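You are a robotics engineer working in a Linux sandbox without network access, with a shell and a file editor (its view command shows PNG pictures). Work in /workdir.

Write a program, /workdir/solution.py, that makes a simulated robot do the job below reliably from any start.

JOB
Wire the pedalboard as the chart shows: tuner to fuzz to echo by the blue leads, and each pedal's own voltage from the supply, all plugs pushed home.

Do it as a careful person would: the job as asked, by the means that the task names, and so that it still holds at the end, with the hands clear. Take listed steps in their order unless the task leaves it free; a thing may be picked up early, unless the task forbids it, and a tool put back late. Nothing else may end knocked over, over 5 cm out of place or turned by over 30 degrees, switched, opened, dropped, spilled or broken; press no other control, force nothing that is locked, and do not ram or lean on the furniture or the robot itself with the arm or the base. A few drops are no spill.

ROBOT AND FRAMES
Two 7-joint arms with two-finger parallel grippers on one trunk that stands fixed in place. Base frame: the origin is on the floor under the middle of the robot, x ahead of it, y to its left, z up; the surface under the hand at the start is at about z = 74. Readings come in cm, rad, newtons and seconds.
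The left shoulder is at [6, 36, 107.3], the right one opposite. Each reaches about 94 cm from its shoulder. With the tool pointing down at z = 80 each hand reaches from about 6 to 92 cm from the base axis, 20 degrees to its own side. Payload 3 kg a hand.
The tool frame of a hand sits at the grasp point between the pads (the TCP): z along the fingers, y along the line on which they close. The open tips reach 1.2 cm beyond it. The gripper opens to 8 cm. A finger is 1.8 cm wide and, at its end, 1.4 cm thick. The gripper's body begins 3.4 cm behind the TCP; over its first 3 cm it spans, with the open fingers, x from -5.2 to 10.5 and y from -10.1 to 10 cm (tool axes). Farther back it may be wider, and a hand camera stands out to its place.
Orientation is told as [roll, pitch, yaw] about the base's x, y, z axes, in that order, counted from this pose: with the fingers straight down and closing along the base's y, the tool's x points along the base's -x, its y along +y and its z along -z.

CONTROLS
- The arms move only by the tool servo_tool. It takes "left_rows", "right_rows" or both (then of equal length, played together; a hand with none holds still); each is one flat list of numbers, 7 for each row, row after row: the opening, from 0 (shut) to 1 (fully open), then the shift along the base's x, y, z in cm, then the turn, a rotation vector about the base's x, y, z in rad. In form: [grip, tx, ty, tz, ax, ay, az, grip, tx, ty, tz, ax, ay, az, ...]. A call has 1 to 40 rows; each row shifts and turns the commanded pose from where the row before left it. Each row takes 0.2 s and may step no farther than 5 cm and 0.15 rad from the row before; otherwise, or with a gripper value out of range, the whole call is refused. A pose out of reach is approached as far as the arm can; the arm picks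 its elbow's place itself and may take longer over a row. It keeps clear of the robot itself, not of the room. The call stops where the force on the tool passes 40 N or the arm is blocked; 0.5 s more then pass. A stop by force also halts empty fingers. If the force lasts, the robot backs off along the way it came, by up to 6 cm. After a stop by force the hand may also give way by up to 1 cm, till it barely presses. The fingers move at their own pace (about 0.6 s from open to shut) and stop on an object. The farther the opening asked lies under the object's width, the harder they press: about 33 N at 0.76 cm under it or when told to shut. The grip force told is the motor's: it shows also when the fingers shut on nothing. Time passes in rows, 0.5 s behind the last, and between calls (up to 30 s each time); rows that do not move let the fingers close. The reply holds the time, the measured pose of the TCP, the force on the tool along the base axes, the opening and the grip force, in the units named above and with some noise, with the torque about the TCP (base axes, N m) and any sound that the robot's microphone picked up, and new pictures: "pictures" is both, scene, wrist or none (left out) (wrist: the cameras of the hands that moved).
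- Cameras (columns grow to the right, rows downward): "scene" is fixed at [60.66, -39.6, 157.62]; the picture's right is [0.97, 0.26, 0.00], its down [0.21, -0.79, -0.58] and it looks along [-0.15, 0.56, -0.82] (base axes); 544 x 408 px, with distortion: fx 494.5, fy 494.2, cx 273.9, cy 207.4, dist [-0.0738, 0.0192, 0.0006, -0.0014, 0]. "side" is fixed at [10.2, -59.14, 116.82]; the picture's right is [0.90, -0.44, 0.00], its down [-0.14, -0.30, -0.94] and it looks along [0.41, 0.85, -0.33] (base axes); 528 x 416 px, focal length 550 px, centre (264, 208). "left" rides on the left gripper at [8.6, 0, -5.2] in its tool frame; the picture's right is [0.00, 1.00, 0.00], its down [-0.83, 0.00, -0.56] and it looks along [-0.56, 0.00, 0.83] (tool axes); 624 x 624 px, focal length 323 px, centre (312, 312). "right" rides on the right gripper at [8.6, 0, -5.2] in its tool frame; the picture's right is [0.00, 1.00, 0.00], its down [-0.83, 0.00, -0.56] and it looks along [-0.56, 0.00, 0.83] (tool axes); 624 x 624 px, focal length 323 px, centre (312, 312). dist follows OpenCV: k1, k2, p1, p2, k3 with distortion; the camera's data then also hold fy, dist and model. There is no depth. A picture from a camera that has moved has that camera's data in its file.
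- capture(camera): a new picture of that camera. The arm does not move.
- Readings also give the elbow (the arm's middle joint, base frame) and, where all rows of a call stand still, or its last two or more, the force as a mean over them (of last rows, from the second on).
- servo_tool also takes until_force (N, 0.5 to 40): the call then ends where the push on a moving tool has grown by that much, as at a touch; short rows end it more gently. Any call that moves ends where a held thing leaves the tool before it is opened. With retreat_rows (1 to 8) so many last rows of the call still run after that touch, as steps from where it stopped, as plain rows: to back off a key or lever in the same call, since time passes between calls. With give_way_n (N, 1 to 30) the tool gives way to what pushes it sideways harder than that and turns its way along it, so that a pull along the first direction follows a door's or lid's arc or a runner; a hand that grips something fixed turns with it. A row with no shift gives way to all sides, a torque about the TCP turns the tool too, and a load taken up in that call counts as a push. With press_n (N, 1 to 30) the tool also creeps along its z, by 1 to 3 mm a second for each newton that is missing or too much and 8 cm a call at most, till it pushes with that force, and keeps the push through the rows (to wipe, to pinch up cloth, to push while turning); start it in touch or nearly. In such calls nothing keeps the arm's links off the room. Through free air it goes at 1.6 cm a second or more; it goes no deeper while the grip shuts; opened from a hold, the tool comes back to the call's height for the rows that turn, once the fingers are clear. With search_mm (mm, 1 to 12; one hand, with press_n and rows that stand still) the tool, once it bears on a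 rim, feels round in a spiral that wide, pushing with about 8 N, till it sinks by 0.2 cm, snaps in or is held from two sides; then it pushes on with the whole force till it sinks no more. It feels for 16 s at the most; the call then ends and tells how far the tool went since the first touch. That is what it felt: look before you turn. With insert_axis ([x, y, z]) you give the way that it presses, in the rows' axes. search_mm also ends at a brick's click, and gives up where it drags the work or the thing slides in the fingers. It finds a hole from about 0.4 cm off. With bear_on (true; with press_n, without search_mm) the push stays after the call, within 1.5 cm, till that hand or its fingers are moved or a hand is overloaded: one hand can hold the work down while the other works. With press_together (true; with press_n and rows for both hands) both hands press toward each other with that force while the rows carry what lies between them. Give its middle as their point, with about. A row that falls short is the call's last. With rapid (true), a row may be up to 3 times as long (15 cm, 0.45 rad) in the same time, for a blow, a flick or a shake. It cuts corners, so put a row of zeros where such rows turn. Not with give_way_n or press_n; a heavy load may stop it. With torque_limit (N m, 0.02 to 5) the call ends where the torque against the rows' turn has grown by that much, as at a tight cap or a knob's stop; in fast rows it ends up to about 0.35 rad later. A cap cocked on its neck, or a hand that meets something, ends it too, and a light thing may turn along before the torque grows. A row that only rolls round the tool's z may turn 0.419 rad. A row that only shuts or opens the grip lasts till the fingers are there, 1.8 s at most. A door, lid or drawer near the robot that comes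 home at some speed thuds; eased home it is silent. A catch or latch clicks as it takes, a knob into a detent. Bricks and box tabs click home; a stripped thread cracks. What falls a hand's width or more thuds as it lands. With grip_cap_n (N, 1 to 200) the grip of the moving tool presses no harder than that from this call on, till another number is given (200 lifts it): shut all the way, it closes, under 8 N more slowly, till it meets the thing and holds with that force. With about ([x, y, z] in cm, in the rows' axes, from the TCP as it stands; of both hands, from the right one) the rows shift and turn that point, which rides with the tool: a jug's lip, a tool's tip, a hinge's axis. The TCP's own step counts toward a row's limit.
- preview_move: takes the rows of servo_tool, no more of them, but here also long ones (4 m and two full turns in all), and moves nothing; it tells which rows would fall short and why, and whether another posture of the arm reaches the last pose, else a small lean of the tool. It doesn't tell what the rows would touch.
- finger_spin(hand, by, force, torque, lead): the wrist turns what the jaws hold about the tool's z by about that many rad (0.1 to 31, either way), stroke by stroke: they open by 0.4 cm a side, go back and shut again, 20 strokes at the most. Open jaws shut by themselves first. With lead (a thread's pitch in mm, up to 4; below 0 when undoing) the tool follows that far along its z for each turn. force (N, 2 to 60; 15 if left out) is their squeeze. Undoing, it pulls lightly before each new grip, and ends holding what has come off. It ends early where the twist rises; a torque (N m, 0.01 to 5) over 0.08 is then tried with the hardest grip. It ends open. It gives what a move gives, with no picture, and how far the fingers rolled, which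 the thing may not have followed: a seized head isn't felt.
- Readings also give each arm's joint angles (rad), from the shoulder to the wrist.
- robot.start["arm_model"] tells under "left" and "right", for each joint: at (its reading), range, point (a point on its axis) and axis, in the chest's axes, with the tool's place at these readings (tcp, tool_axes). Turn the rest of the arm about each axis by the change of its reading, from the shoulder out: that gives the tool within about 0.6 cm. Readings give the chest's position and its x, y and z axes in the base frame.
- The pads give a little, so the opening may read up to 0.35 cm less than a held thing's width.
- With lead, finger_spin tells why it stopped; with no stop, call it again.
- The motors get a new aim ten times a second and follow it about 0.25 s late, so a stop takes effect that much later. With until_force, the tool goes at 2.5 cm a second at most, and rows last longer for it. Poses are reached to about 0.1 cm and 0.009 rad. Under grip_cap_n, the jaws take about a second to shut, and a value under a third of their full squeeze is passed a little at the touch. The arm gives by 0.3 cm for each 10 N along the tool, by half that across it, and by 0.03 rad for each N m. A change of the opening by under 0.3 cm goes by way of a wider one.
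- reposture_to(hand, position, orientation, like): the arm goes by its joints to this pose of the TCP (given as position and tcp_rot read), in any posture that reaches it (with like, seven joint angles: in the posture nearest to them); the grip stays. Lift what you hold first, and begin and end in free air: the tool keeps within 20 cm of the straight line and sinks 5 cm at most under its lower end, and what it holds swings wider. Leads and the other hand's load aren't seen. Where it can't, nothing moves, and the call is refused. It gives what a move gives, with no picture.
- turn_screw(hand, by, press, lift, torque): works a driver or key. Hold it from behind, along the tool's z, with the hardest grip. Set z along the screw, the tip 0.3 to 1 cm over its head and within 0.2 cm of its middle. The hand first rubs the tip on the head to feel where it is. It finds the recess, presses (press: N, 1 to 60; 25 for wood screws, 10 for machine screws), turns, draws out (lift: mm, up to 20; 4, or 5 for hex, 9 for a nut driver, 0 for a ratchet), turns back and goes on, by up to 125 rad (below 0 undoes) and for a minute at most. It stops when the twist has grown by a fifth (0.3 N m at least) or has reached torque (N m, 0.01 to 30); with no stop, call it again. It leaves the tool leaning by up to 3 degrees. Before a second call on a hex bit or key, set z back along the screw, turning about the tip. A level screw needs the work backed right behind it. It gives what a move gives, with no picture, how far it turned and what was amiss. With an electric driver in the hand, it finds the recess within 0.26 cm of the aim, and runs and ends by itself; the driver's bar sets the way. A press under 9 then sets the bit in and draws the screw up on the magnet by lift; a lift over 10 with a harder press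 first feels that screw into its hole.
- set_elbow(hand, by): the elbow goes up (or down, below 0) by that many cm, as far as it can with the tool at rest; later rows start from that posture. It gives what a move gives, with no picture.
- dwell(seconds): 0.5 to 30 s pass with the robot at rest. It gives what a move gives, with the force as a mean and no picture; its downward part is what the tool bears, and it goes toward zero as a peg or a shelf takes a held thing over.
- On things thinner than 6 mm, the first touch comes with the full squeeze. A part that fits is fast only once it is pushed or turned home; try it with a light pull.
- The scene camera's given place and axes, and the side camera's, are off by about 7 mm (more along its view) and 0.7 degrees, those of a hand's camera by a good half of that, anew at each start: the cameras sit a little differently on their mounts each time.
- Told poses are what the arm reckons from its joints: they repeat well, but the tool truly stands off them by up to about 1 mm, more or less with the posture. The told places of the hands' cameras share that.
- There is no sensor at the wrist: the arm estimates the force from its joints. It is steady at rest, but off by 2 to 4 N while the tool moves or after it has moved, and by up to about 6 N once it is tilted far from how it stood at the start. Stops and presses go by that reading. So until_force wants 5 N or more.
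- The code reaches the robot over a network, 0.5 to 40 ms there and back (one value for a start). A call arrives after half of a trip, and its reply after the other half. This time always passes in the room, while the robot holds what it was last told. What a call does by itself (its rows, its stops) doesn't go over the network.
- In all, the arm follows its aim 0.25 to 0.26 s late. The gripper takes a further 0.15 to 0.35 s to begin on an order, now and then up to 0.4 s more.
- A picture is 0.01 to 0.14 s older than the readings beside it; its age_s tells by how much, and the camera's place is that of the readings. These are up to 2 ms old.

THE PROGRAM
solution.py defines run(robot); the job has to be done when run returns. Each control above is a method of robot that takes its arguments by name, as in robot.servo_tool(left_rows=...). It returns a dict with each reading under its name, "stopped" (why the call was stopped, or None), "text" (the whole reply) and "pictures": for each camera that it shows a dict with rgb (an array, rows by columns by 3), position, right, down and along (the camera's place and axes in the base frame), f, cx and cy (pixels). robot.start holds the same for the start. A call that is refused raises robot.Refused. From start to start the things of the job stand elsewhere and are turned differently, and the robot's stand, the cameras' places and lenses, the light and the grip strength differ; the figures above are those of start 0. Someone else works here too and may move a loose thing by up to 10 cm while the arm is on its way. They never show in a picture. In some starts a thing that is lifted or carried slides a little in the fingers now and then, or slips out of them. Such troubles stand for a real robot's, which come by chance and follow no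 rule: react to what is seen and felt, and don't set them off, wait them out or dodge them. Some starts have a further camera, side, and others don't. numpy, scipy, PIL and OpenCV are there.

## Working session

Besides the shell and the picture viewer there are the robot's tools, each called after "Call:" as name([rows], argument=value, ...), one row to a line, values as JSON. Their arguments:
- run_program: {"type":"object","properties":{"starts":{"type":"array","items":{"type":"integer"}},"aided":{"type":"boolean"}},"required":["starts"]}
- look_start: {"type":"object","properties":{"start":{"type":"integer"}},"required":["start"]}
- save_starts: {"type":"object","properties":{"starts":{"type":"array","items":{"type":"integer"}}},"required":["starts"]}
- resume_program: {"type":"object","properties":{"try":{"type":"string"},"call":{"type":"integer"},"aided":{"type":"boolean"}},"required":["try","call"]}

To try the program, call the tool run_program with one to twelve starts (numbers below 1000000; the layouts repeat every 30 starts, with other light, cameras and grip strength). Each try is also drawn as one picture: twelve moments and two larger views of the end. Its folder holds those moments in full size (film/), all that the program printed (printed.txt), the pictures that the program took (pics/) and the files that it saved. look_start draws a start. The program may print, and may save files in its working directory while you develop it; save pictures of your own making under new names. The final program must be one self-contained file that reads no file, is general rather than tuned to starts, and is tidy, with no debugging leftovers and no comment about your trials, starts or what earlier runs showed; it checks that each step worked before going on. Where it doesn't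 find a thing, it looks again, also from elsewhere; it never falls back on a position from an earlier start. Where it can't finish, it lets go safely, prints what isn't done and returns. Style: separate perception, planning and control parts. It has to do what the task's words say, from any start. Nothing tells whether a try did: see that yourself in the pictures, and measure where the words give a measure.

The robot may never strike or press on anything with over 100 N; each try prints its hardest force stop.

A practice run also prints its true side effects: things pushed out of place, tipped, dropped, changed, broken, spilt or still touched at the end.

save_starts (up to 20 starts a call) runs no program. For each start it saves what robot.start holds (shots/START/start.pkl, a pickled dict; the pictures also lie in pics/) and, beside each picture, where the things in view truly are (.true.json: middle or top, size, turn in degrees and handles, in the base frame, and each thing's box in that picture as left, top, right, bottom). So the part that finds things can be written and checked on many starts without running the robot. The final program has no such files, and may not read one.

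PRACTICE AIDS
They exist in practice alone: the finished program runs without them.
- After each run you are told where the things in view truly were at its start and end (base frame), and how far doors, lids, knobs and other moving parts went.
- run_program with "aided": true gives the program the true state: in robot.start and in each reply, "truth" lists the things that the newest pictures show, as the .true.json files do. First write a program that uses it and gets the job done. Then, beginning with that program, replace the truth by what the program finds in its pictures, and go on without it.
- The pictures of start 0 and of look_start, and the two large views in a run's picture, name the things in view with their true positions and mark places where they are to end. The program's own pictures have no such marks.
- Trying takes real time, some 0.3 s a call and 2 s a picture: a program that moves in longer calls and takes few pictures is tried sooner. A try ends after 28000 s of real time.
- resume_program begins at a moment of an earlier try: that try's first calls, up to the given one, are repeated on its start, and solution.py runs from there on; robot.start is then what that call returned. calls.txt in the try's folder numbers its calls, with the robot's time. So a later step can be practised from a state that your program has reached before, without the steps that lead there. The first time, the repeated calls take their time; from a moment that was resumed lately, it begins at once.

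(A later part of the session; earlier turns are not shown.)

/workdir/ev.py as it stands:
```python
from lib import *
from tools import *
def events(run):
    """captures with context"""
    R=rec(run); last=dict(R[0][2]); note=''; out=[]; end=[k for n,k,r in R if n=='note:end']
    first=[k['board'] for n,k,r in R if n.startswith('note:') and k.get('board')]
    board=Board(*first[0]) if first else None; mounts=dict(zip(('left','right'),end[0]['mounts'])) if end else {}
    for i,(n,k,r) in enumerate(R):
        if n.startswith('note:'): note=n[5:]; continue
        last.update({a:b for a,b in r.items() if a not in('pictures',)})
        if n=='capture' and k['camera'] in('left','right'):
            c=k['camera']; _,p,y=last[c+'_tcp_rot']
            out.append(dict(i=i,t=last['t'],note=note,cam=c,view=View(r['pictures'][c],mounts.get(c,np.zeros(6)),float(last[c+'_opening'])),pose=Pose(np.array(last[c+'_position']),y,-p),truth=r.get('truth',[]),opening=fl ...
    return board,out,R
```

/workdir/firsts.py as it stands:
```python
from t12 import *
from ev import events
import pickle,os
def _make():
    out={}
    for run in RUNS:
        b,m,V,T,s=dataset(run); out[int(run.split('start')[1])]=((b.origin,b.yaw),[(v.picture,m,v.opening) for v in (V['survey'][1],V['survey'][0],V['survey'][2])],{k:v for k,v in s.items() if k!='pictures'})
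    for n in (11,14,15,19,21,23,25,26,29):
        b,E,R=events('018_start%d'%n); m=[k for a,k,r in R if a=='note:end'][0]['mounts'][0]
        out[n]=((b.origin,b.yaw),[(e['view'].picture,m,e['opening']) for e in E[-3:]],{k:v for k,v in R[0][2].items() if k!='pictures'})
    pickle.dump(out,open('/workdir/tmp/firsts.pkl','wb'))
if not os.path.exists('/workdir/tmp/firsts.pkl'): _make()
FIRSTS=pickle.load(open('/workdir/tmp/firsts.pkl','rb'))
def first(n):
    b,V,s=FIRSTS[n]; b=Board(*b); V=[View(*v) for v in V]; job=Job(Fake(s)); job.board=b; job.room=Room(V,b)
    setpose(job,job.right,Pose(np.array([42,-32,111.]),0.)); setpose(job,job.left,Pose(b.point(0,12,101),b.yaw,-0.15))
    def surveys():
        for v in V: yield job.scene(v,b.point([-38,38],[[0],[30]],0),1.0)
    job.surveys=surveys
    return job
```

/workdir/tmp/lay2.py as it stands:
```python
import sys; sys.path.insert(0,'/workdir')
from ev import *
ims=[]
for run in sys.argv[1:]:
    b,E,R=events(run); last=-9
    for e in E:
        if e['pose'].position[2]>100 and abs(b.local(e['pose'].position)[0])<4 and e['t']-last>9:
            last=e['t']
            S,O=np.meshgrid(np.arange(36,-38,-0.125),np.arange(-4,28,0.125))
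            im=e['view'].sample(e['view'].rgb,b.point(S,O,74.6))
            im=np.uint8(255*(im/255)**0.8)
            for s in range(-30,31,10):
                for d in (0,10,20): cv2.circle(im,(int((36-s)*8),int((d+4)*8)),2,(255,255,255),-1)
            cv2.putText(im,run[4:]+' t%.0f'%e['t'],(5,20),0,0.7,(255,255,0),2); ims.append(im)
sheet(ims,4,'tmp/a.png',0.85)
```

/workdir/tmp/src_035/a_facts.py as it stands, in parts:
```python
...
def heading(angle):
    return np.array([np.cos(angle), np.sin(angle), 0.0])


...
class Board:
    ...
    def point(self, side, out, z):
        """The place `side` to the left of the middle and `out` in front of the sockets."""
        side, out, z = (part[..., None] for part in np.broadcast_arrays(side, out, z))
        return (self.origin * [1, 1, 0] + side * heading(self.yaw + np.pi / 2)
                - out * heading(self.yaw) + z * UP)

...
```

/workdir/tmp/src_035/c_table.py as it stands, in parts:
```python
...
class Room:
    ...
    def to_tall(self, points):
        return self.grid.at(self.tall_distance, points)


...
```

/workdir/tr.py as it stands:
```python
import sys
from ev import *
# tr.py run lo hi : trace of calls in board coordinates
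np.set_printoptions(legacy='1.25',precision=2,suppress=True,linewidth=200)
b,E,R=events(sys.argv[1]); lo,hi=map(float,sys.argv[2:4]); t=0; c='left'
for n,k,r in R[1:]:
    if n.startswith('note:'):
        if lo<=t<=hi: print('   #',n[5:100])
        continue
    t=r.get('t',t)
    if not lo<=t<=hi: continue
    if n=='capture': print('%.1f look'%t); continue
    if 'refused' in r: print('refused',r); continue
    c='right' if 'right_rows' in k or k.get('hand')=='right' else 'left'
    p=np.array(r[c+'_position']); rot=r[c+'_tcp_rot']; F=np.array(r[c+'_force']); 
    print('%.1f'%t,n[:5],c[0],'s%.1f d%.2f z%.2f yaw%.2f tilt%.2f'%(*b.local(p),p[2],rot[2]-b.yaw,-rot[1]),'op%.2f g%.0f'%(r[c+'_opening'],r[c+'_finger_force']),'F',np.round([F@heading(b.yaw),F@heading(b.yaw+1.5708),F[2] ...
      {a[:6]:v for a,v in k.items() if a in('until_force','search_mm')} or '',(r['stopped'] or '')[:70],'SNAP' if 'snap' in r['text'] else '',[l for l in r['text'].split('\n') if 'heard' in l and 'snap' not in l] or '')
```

View /workdir/tmp/b.png

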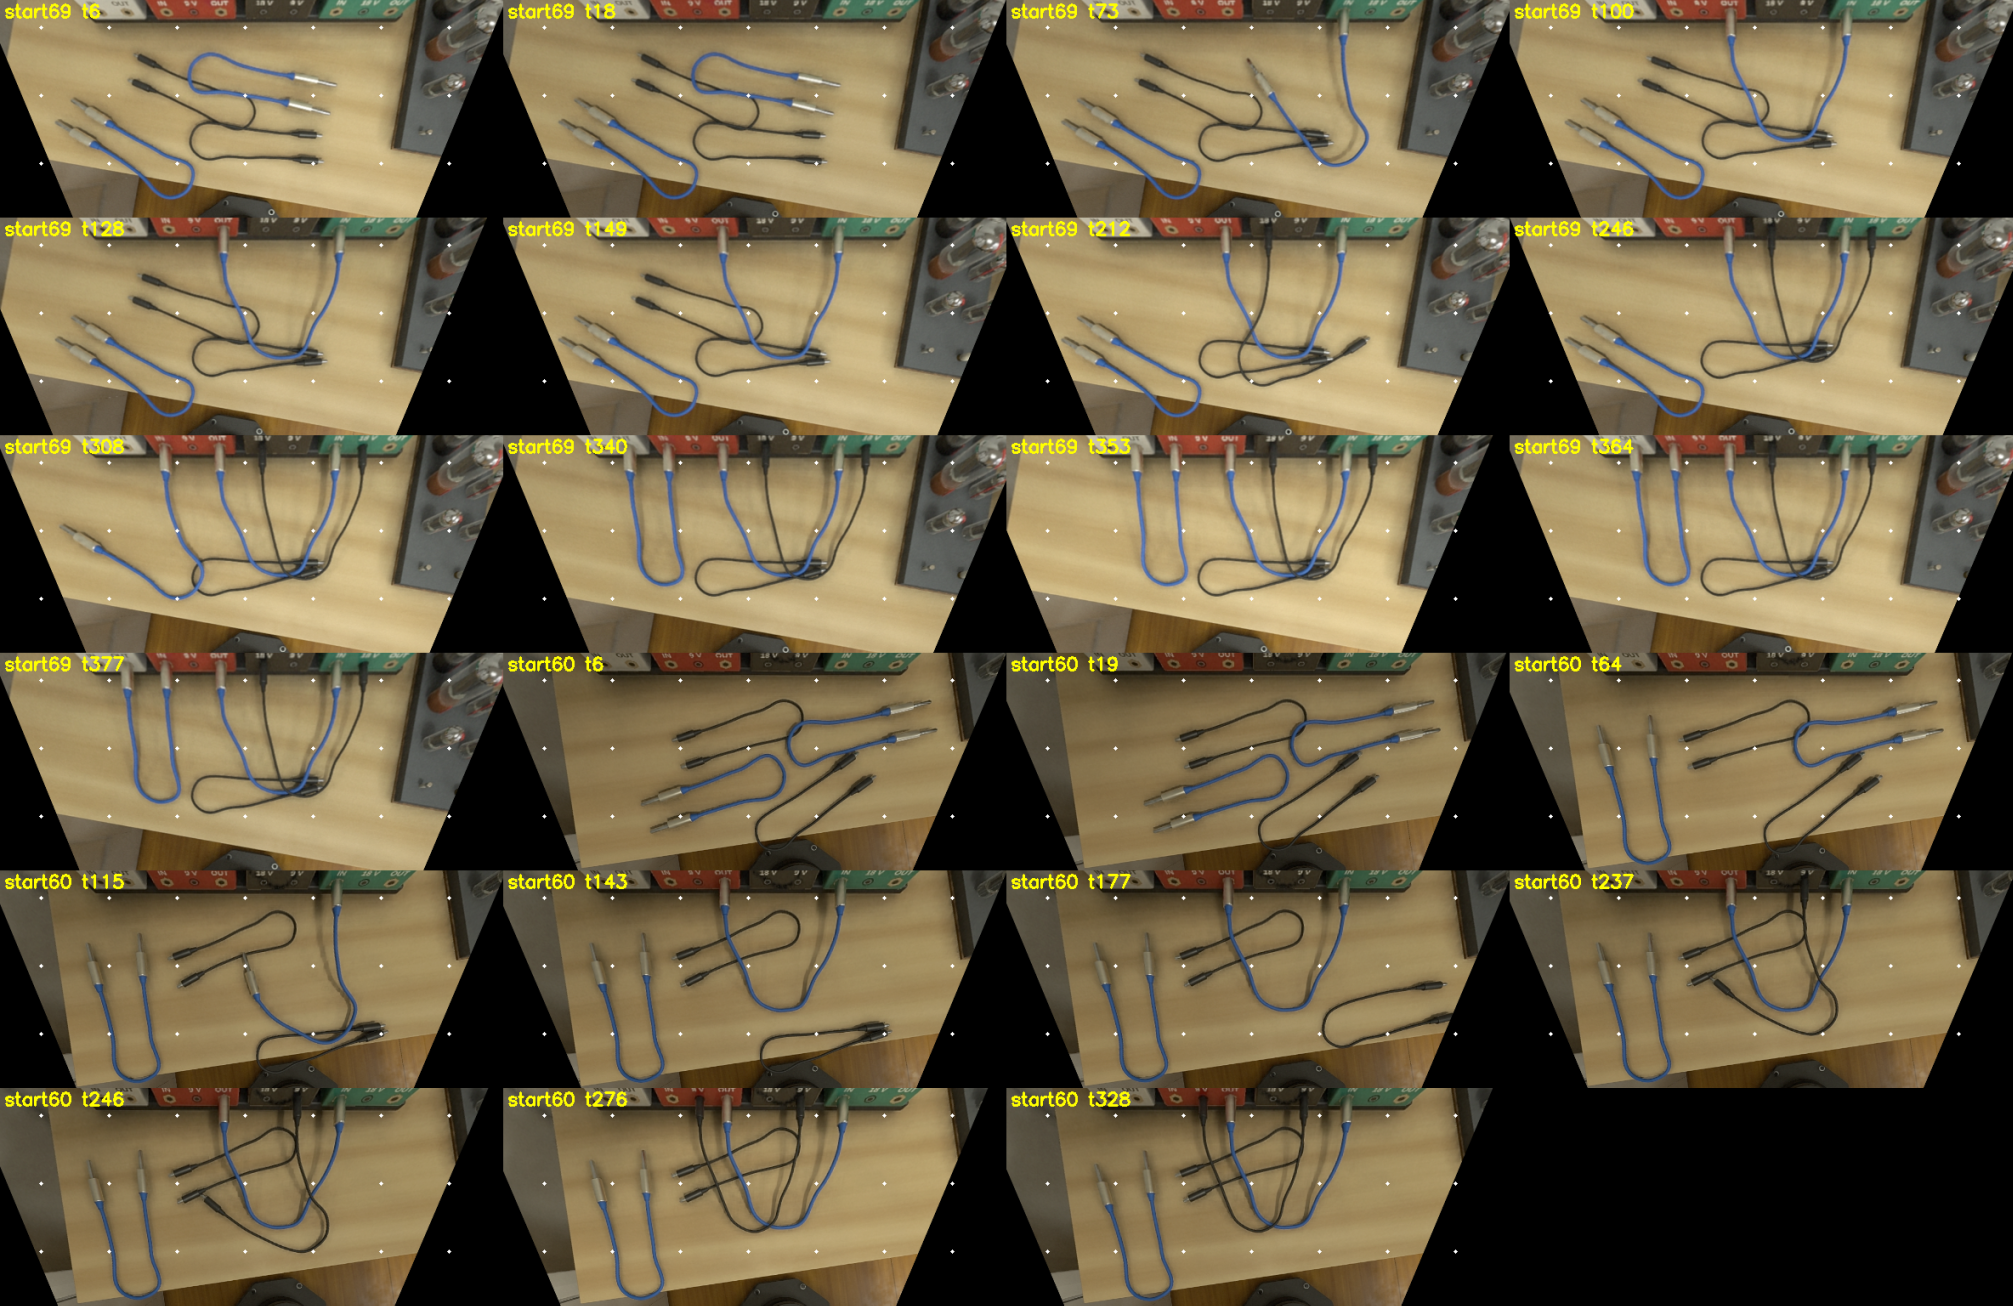

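View /workdir/tmp/a.png

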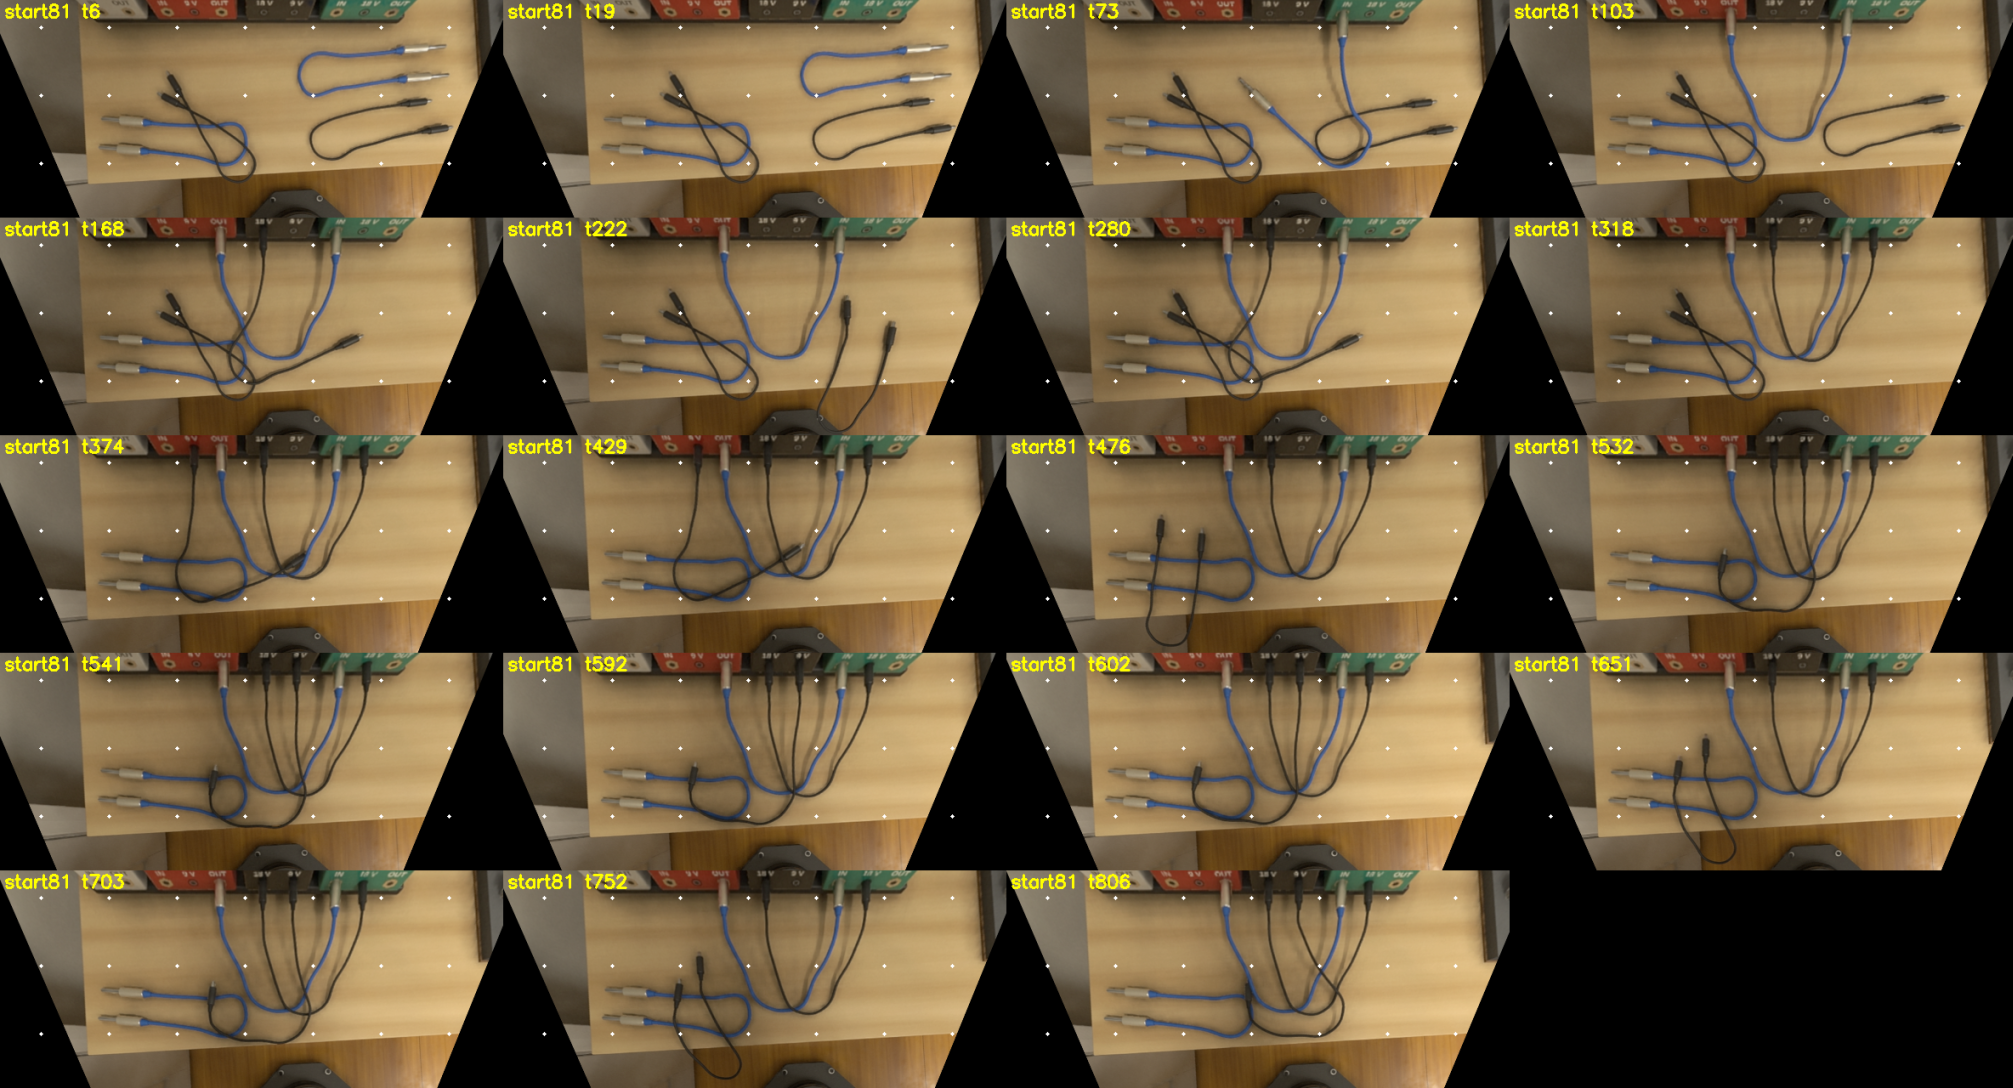

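```bash
cd /workdir && python tr.py 035_start60 326 382 | cut -c1-190; echo; python tr.py 035_start66 0 500 | grep -B4 -A3 "40 N\|passed" | cut -c1-220; cat > tmp/valve.py <<'E'
import sys; sys.path.insert(0,'/workdir')
from ev import *
import glob
for run in sorted(r.split('/')[-1] for a in sys.argv[1:] for r in glob.glob('runs/'+a)):
    b,E,R=events(run); seen={}
    for e in E:
        for t in e['truth']:
            if t['name'] in('rectifier valve','fuse','pilot bulb','pedalboard','wiring chart'):
                k=t['name']; v=np.r_[t['centre'],t['yaw']/20,t.get('tilt',0)/10]
                if k in seen and abs(v-seen[k][0]).max()>0.14 and abs(v-seen[k][0])[:2].max()<2: print(run,k,'%.0f-%.0f'%(seen[k][1],e['t']),np.round(v-seen[k][0],2),e['note'][:40])
                seen[k]=v,e['t']
E
python tmp/valve.py '03[35]_*'
```

```text
326.8 servo l s15.3 d10.03 z96.11 yaw-0.00 tilt-0.01 op7.98 g0 F [ 1 -2  0] {'until_': 7.0}   
328.1 servo l s2.7 d12.01 z101.04 yaw0.00 tilt-0.15 op7.98 g0 F [1 0 1]    
328.1 look
   # Taking a black plug to supply 18 V with the right hand.
332.8 repos l s2.7 d11.99 z101.03 yaw0.00 tilt-0.15 op7.98 g0 F [ 1 -1  1]    
334.4 servo l s15.0 d22.92 z111.03 yaw0.15 tilt0.00 op7.98 g0 F [ 0 -1 -1]    
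337.0 servo r s-24.0 d12.99 z88.98 yaw0.50 tilt0.25 op8.00 g0 F [ 0 -2  0]    
337.0 look
338.4 servo r s-18.0 d9.07 z87.01 yaw-0.01 tilt0.10 op8.00 g0 F [ 1 -1 -1]    
338.4 look
339.7 servo r s-12.0 d12.94 z87.98 yaw-0.29 tilt0.25 op8.00 g0 F [1 0 1]    
339.7 look
342.2 servo r s-12.0 d12.08 z87.04 yaw0.50 tilt0.25 op8.00 g0 F [ 3 -1  2]    
342.2 look
343.4 servo r s-6.1 d11.95 z87.93 yaw0.10 tilt0.24 op8.00 g0 F [-1 -1  0]    
343.4 look
347.8 servo r s12.2 d13.61 z87.01 yaw1.99 tilt0.00 op1.83 g0 F [ 0 -2  1]    
347.8 look
349.8 servo r s8.0 d11.88 z79.95 yaw1.68 tilt-0.00 op2.42 g0 F [-1  0  0]    
353.1 servo r s7.9 d11.76 z75.34 yaw1.68 tilt0.00 op2.42 g0 F [ 0 -2  0] {'until_': 8.0}   
354.2 servo r s8.0 d11.77 z75.37 yaw1.68 tilt0.00 op0.94 g41 F [ 0 -2  0]    
362.8 servo r s11.5 d13.93 z94.06 yaw1.68 tilt0.32 op0.94 g41 F [ 0 -1  0] {'until_': 8.0}   
366.6 servo r s12.5 d14.57 z101.11 yaw1.69 tilt0.42 op0.94 g41 F [ 0 -2  1] {'until_': 8.0} stopped in row 17 (right hand): the force on the tool changed by as mu  
   # Trouble: the lead is caught or has slipped out
369.6 servo r s8.0 d11.82 z79.04 yaw1.67 tilt0.00 op0.94 g41 F [-1  1  1]    
372.1 servo r s8.0 d11.76 z76.26 yaw1.68 tilt0.00 op0.94 g41 F [ 0 -1  2] {'until_': 7.0} stopped in row 10 (right hand): the force on the tool changed by as mu  
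372.8 servo r s8.0 d11.73 z76.64 yaw1.68 tilt0.00 op0.94 g41 F [-1  1  0]    
373.9 servo r s8.0 d11.74 z76.65 yaw1.68 tilt0.00 op1.85 g0 F [0 1 0]    
375.7 servo r s8.0 d11.78 z86.95 yaw1.68 tilt0.00 op1.85 g0 F [0 0 0]    
380.6 servo r s8.0 d11.79 z96.12 yaw1.68 tilt0.00 op7.96 g0 F [ 0  0 -2] {'until_': 7.0}   
refused {'refused': 'it found no way there; nothing moved'}
   # Trouble: it found no way there; nothing moved
refused {'refused': 'it found no way there; nothing moved'}
   # Trouble: it found no way there; nothing moved
refused {'refused': 'it found no way there; nothing moved'}
   # Trouble: it found no way there; nothing moved
refused {'refused': 'it found no way there; nothing moved'}
   # Trouble: it found no way there; nothing moved
refused {'refused': 'it found no way there; nothing moved'}
   # Trouble: it found no way there; nothing moved
refused {'refused': 'it found no way there; nothing moved'}
   # Trouble: it found no way there; nothing moved
   # end

377.1 servo l s-17.3 d8.51 z86.96 yaw-0.47 tilt-0.01 op3.60 g0 F [-2  2  1]    
377.1 look
378.8 servo l s-15.1 d12.87 z80.10 yaw-0.12 tilt0.00 op5.08 g0 F [-2  2  0]    
382.3 servo l s-15.0 d12.88 z75.32 yaw-0.11 tilt0.00 op5.08 g0 F [ 1 -1  2] {'until_': 8.0}   
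383.5 servo l s-15.1 d12.84 z75.32 yaw-0.11 tilt0.00 op0.96 g35 F [0 0 0]  stopped in row 1 (left hand): the force on the tool passed its limit a  
388.8 servo l s-15.0 d12.78 z87.14 yaw-0.11 tilt0.00 op0.96 g35 F [-1  0 -2] {'until_': 8.0}   
389.5 servo l s-15.6 d12.58 z86.93 yaw-0.00 tilt0.00 op0.96 g35 F [-2  2  1]    
390.9 servo l s-15.6 d12.47 z80.32 yaw0.00 tilt0.01 op0.96 g34 F [ 0  1 -1]    
035_start69 rectifier valve 230-246 [ 0.2  -0.3   0.   -0.35  0.  ]   push True -0.09 -0.68
```

```bash
cd /workdir && python - <<'E'
import sys; sys.path.insert(0,'/workdir')
from ev import *
b,E,R=events('035_start60')
for n,k,r in R[-18:-10]:
    print(n,{a:(v if len(str(v))<90 else '...') for a,v in k.items()},r and {a:r[a] for a in r if a in('t','right_position','right_tcp_rot','right_joint angles','left_position','refused','right_elbow')})
print(R[0][2]['arm_model']['right']['range'],R[0][2]['arm_model']['right']['at'])
for n,k,r in R:
    if r and 362<r.get('t',0)<367: print(r['text'][:600])
E
python tmp/valve.py '0[12]*_start9' '030_*' '031_*' '032_*' 2>&1 | tail; python - <<'E'
import sys; sys.path.insert(0,'/workdir')
from firsts import *
import glob,json,pickle
for n in range(30):
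    job=first(n); b=job.board; m=b.point(-15.6,1.65,0)
    print(n,'to_tall %.1f'%job.room.to_tall(m+(-10.1)*heading(b.yaw+np.pi/2)),'tcp %.1f %.1f yaw %.2f'%(m[0],m[1],b.yaw),end=' | ' if n%3<2 else '\n')
E
```

```text
servo_tool {'right_rows': '...', 'until_force': 7.0} {'t': 372.1, 'left_position': [38.0, 32.02, 111.13], 'right_position': [47.98, 23.36, 76.26], 'right_tcp_rot': [-0.004, -0.003, 1.531], 'right_joint angles': [0.463, 1.138, 0.686, 1.337, -0.792, 0.939, -0.202], 'right_elbow': [31.71, -17.31, 114.67]}
servo_tool {'right_rows': '...'} {'t': 372.8, 'left_position': [38.0, 32.01, 111.13], 'right_position': [48.01, 23.36, 76.64], 'right_tcp_rot': [0.009, -0.002, 1.531], 'right_joint angles': [0.459, 1.138, 0.693, 1.332, -0.78, 0.955, -0.213], 'right_elbow': [31.81, -17.42, 114.79]}
servo_tool {'right_rows': [0.22999999999999998, 0.0, 0.0, 0.0, 0.0, 0.0, 0.0]} {'t': 373.9, 'left_position': [38.0, 32.01, 111.13], 'right_position': [48.0, 23.37, 76.65], 'right_tcp_rot': [0.009, -0.002, 1.531], 'right_joint angles': [0.459, 1.138, 0.693, 1.332, -0.78, 0.953, -0.213], 'right_elbow': [31.81, -17.42, 114.79]}
servo_tool {'right_rows': '...'} {'t': 375.7, 'left_position': [38.02, 32.02, 111.12], 'right_position': [47.96, 23.38, 86.95], 'right_tcp_rot': [-0.003, -0.004, 1.531], 'right_joint angles': [0.414, 0.956, 0.757, 1.395, -0.7, 1.063, -0.232], 'right_elbow': [30.5, -18.99, 120.59]}
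servo_tool {'right_rows': '...', 'until_force': 7.0} {'t': 380.6, 'left_position': [38.0, 32.01, 111.13], 'right_position': [47.95, 23.37, 96.12], 'right_tcp_rot': [-0.002, -0.002, 1.531], 'right_joint angles': [0.209, 1.11, 1.248, 1.319, -1.04, 1.403, -0.122], 'right_elbow': [33.19, -22.19, 119.01]}
reposture_to {'hand': 'right', 'position': [47.95, 23.37, 96.12], 'orientation': [-0.002, -0.002, 1.531], 'like': '...'} {'refused': 'it found no way there; nothing moved'}
note:Trouble: it found no way there; nothing moved {'filled': ['echo in', 'fuzz out', 'supply 9 V', 'fuzz 9 V'], 'board': (array([58.431066  , 13.74462847, 77.94100197]), np.float64(-0.14826753398013504))} None
reposture_to {'hand': 'right', 'position': [47.95, 23.37, 96.12], 'orientation': [-0.002, -0.002, 1.531], 'like': '...'} {'refused': 'it found no way there; nothing moved'}
[[-2.86234, 2.86234], [-1.72788, 1.72788], [-2.86234, 2.86234], [0.10472, 3.03687], [-2.86234, 2.86234], [-0.57596, 3.12414], [-3.64774, 2.07694]] [0.30386, 0.17296, 0.07662, 1.88513, -0.01501, 1.0842, 0.38711]
t: 362.8
left_position: [38.01, 31.99, 110.97]
left_tcp_rot: [0.005, -0.002, 0.0]
left_force: [1.3, 0.4, -0.3]
left_torque: [-0.19, 0.09, 0.02]
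left_opening: 7.98
left_finger_force: 0.1
left_joint angles: [0.091, -0.754, 0.031, 2.648, 0.017, 1.248, 0.108]
left_elbow: [-9.59, 37.1, 136.0]
right_position: [46.35, 27.19, 94.06]
right_tcp_rot: [0.003, -0.321, 1.53]
right_force: [0.3, -1.2, 0.0]
right_torque: [0.22, 0.15, -0.1]
right_opening: 0.94
right_finger_force: 40.9
right_joint angles: [0.271, 0.883, 0.908, 1.55, -0.679, 0.775, -0.213]
right_elbow: [30.9, -22.3, 123.4]
right joints allow a tu
t: 366.6
left_position: [37.98, 32.03, 111.15]
left_tcp_rot: [0.0, -0.002, -0.002]
left_force: [-0.3, -0.4, -0.4]
left_torque: [-0.06, -0.11, -0.04]
left_opening: 7.98
left_finger_force: 0.1
left_joint angles: [0.091, -0.756, 0.028, 2.642, 0.019, 1.251, 0.103]
left_elbow: [-9.61, 37.2, 136.0]
right_position: [45.87, 28.25, 101.11]
right_tcp_rot: [0.001, -0.417, 1.54]
right_force: [-0.5, -1.6, 0.8]
right_torque: [0.11, 0.31, 0.05]
right_opening: 0.94
right_finger_force: 41.0
right_joint angles: [0.206, 0.824, 1.012, 1.559, -0.635, 0.771, -0.234]
right_elbow: [30.19, -23.82, 125.51]
right joints
015_start9 rectifier valve 242-252 [ 0.2  -0.2   0.   -0.35  0.  ]   push True -0.18
030_start9 rectifier valve 319-332 [ 0.2  -0.2   0.   -0.35  0.  ]   push True -0.28 -0.81
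032_start23 pedalboard 307-322 [0.2 0.  0.  0.  0. ]   push True -0.37 -0.86
0 to_tall 4.2 tcp 54.5 -1.4 yaw -0.15 | 1 to_tall 7.1 tcp 69.0 1.2 yaw -0.01 | 2 to_tall 1.2 tcp 55.8 -4.4 yaw -0.10
3 to_tall 6.0 tcp 69.2 5.3 yaw 0.06 | 4 to_tall 7.0 tcp 65.7 1.5 yaw 0.05 | 5 to_tall 2.0 tcp 68.4 1.2 yaw -0.07
6 to_tall 0.8 tcp 57.6 0.0 yaw -0.02 | 7 to_tall 4.0 tcp 69.5 -1.9 yaw 0.00 | 8 to_tall 8.9 tcp 58.9 7.9 yaw -0.12
9 to_tall 0.0 tcp 59.9 -7.1 yaw 0.17 | 10 to_tall 3.5 tcp 59.8 2.8 yaw -0.16 | 11 to_tall 3.5 tcp 63.8 -2.2 yaw -0.05
12 to_tall 0.0 tcp 64.8 2.7 yaw 0.05 | 13 to_tall 2.8 tcp 55.6 -2.9 yaw -0.09 | 14 to_tall 6.0 tcp 70.2 5.5 yaw 0.00
15 to_tall 1.2 tcp 69.5 0.8 yaw -0.04 | 16 to_tall 0.0 tcp 75.1 -6.7 yaw -0.06 | 17 to_tall 2.2 tcp 64.7 -3.4 yaw 0.01
18 to_tall 2.8 tcp 63.5 -2.8 yaw -0.02 | 19 to_tall 0.2 tcp 70.8 -5.4 yaw 0.07 | 20 to_tall 5.2 tcp 60.8 4.6 yaw 0.03
21 to_tall 7.8 tcp 53.5 2.4 yaw -0.07 | 22 to_tall 7.2 tcp 65.0 1.2 yaw -0.11 | 23 to_tall 7.2 tcp 67.3 1.5 yaw 0.00
24 to_tall 1.8 tcp 67.7 -3.8 yaw -0.00 | 25 to_tall 4.5 tcp 65.4 -1.2 yaw -0.09 | 26 to_tall 0.0 tcp 70.7 -6.8 yaw -0.04
27 to_tall 3.5 tcp 60.8 -2.0 yaw 0.03 | 28 to_tall 5.0 tcp 66.7 -0.5 yaw 0.04 | 29 to_tall 6.2 tcp 73.4 5.2 yaw 0.15
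```

```bash
cd /workdir && python tmp/lay2.py 035_start74; cp tmp/a.png tmp/b.png; python tmp/lay2.py 035_start77
```

```text
(no output)
```

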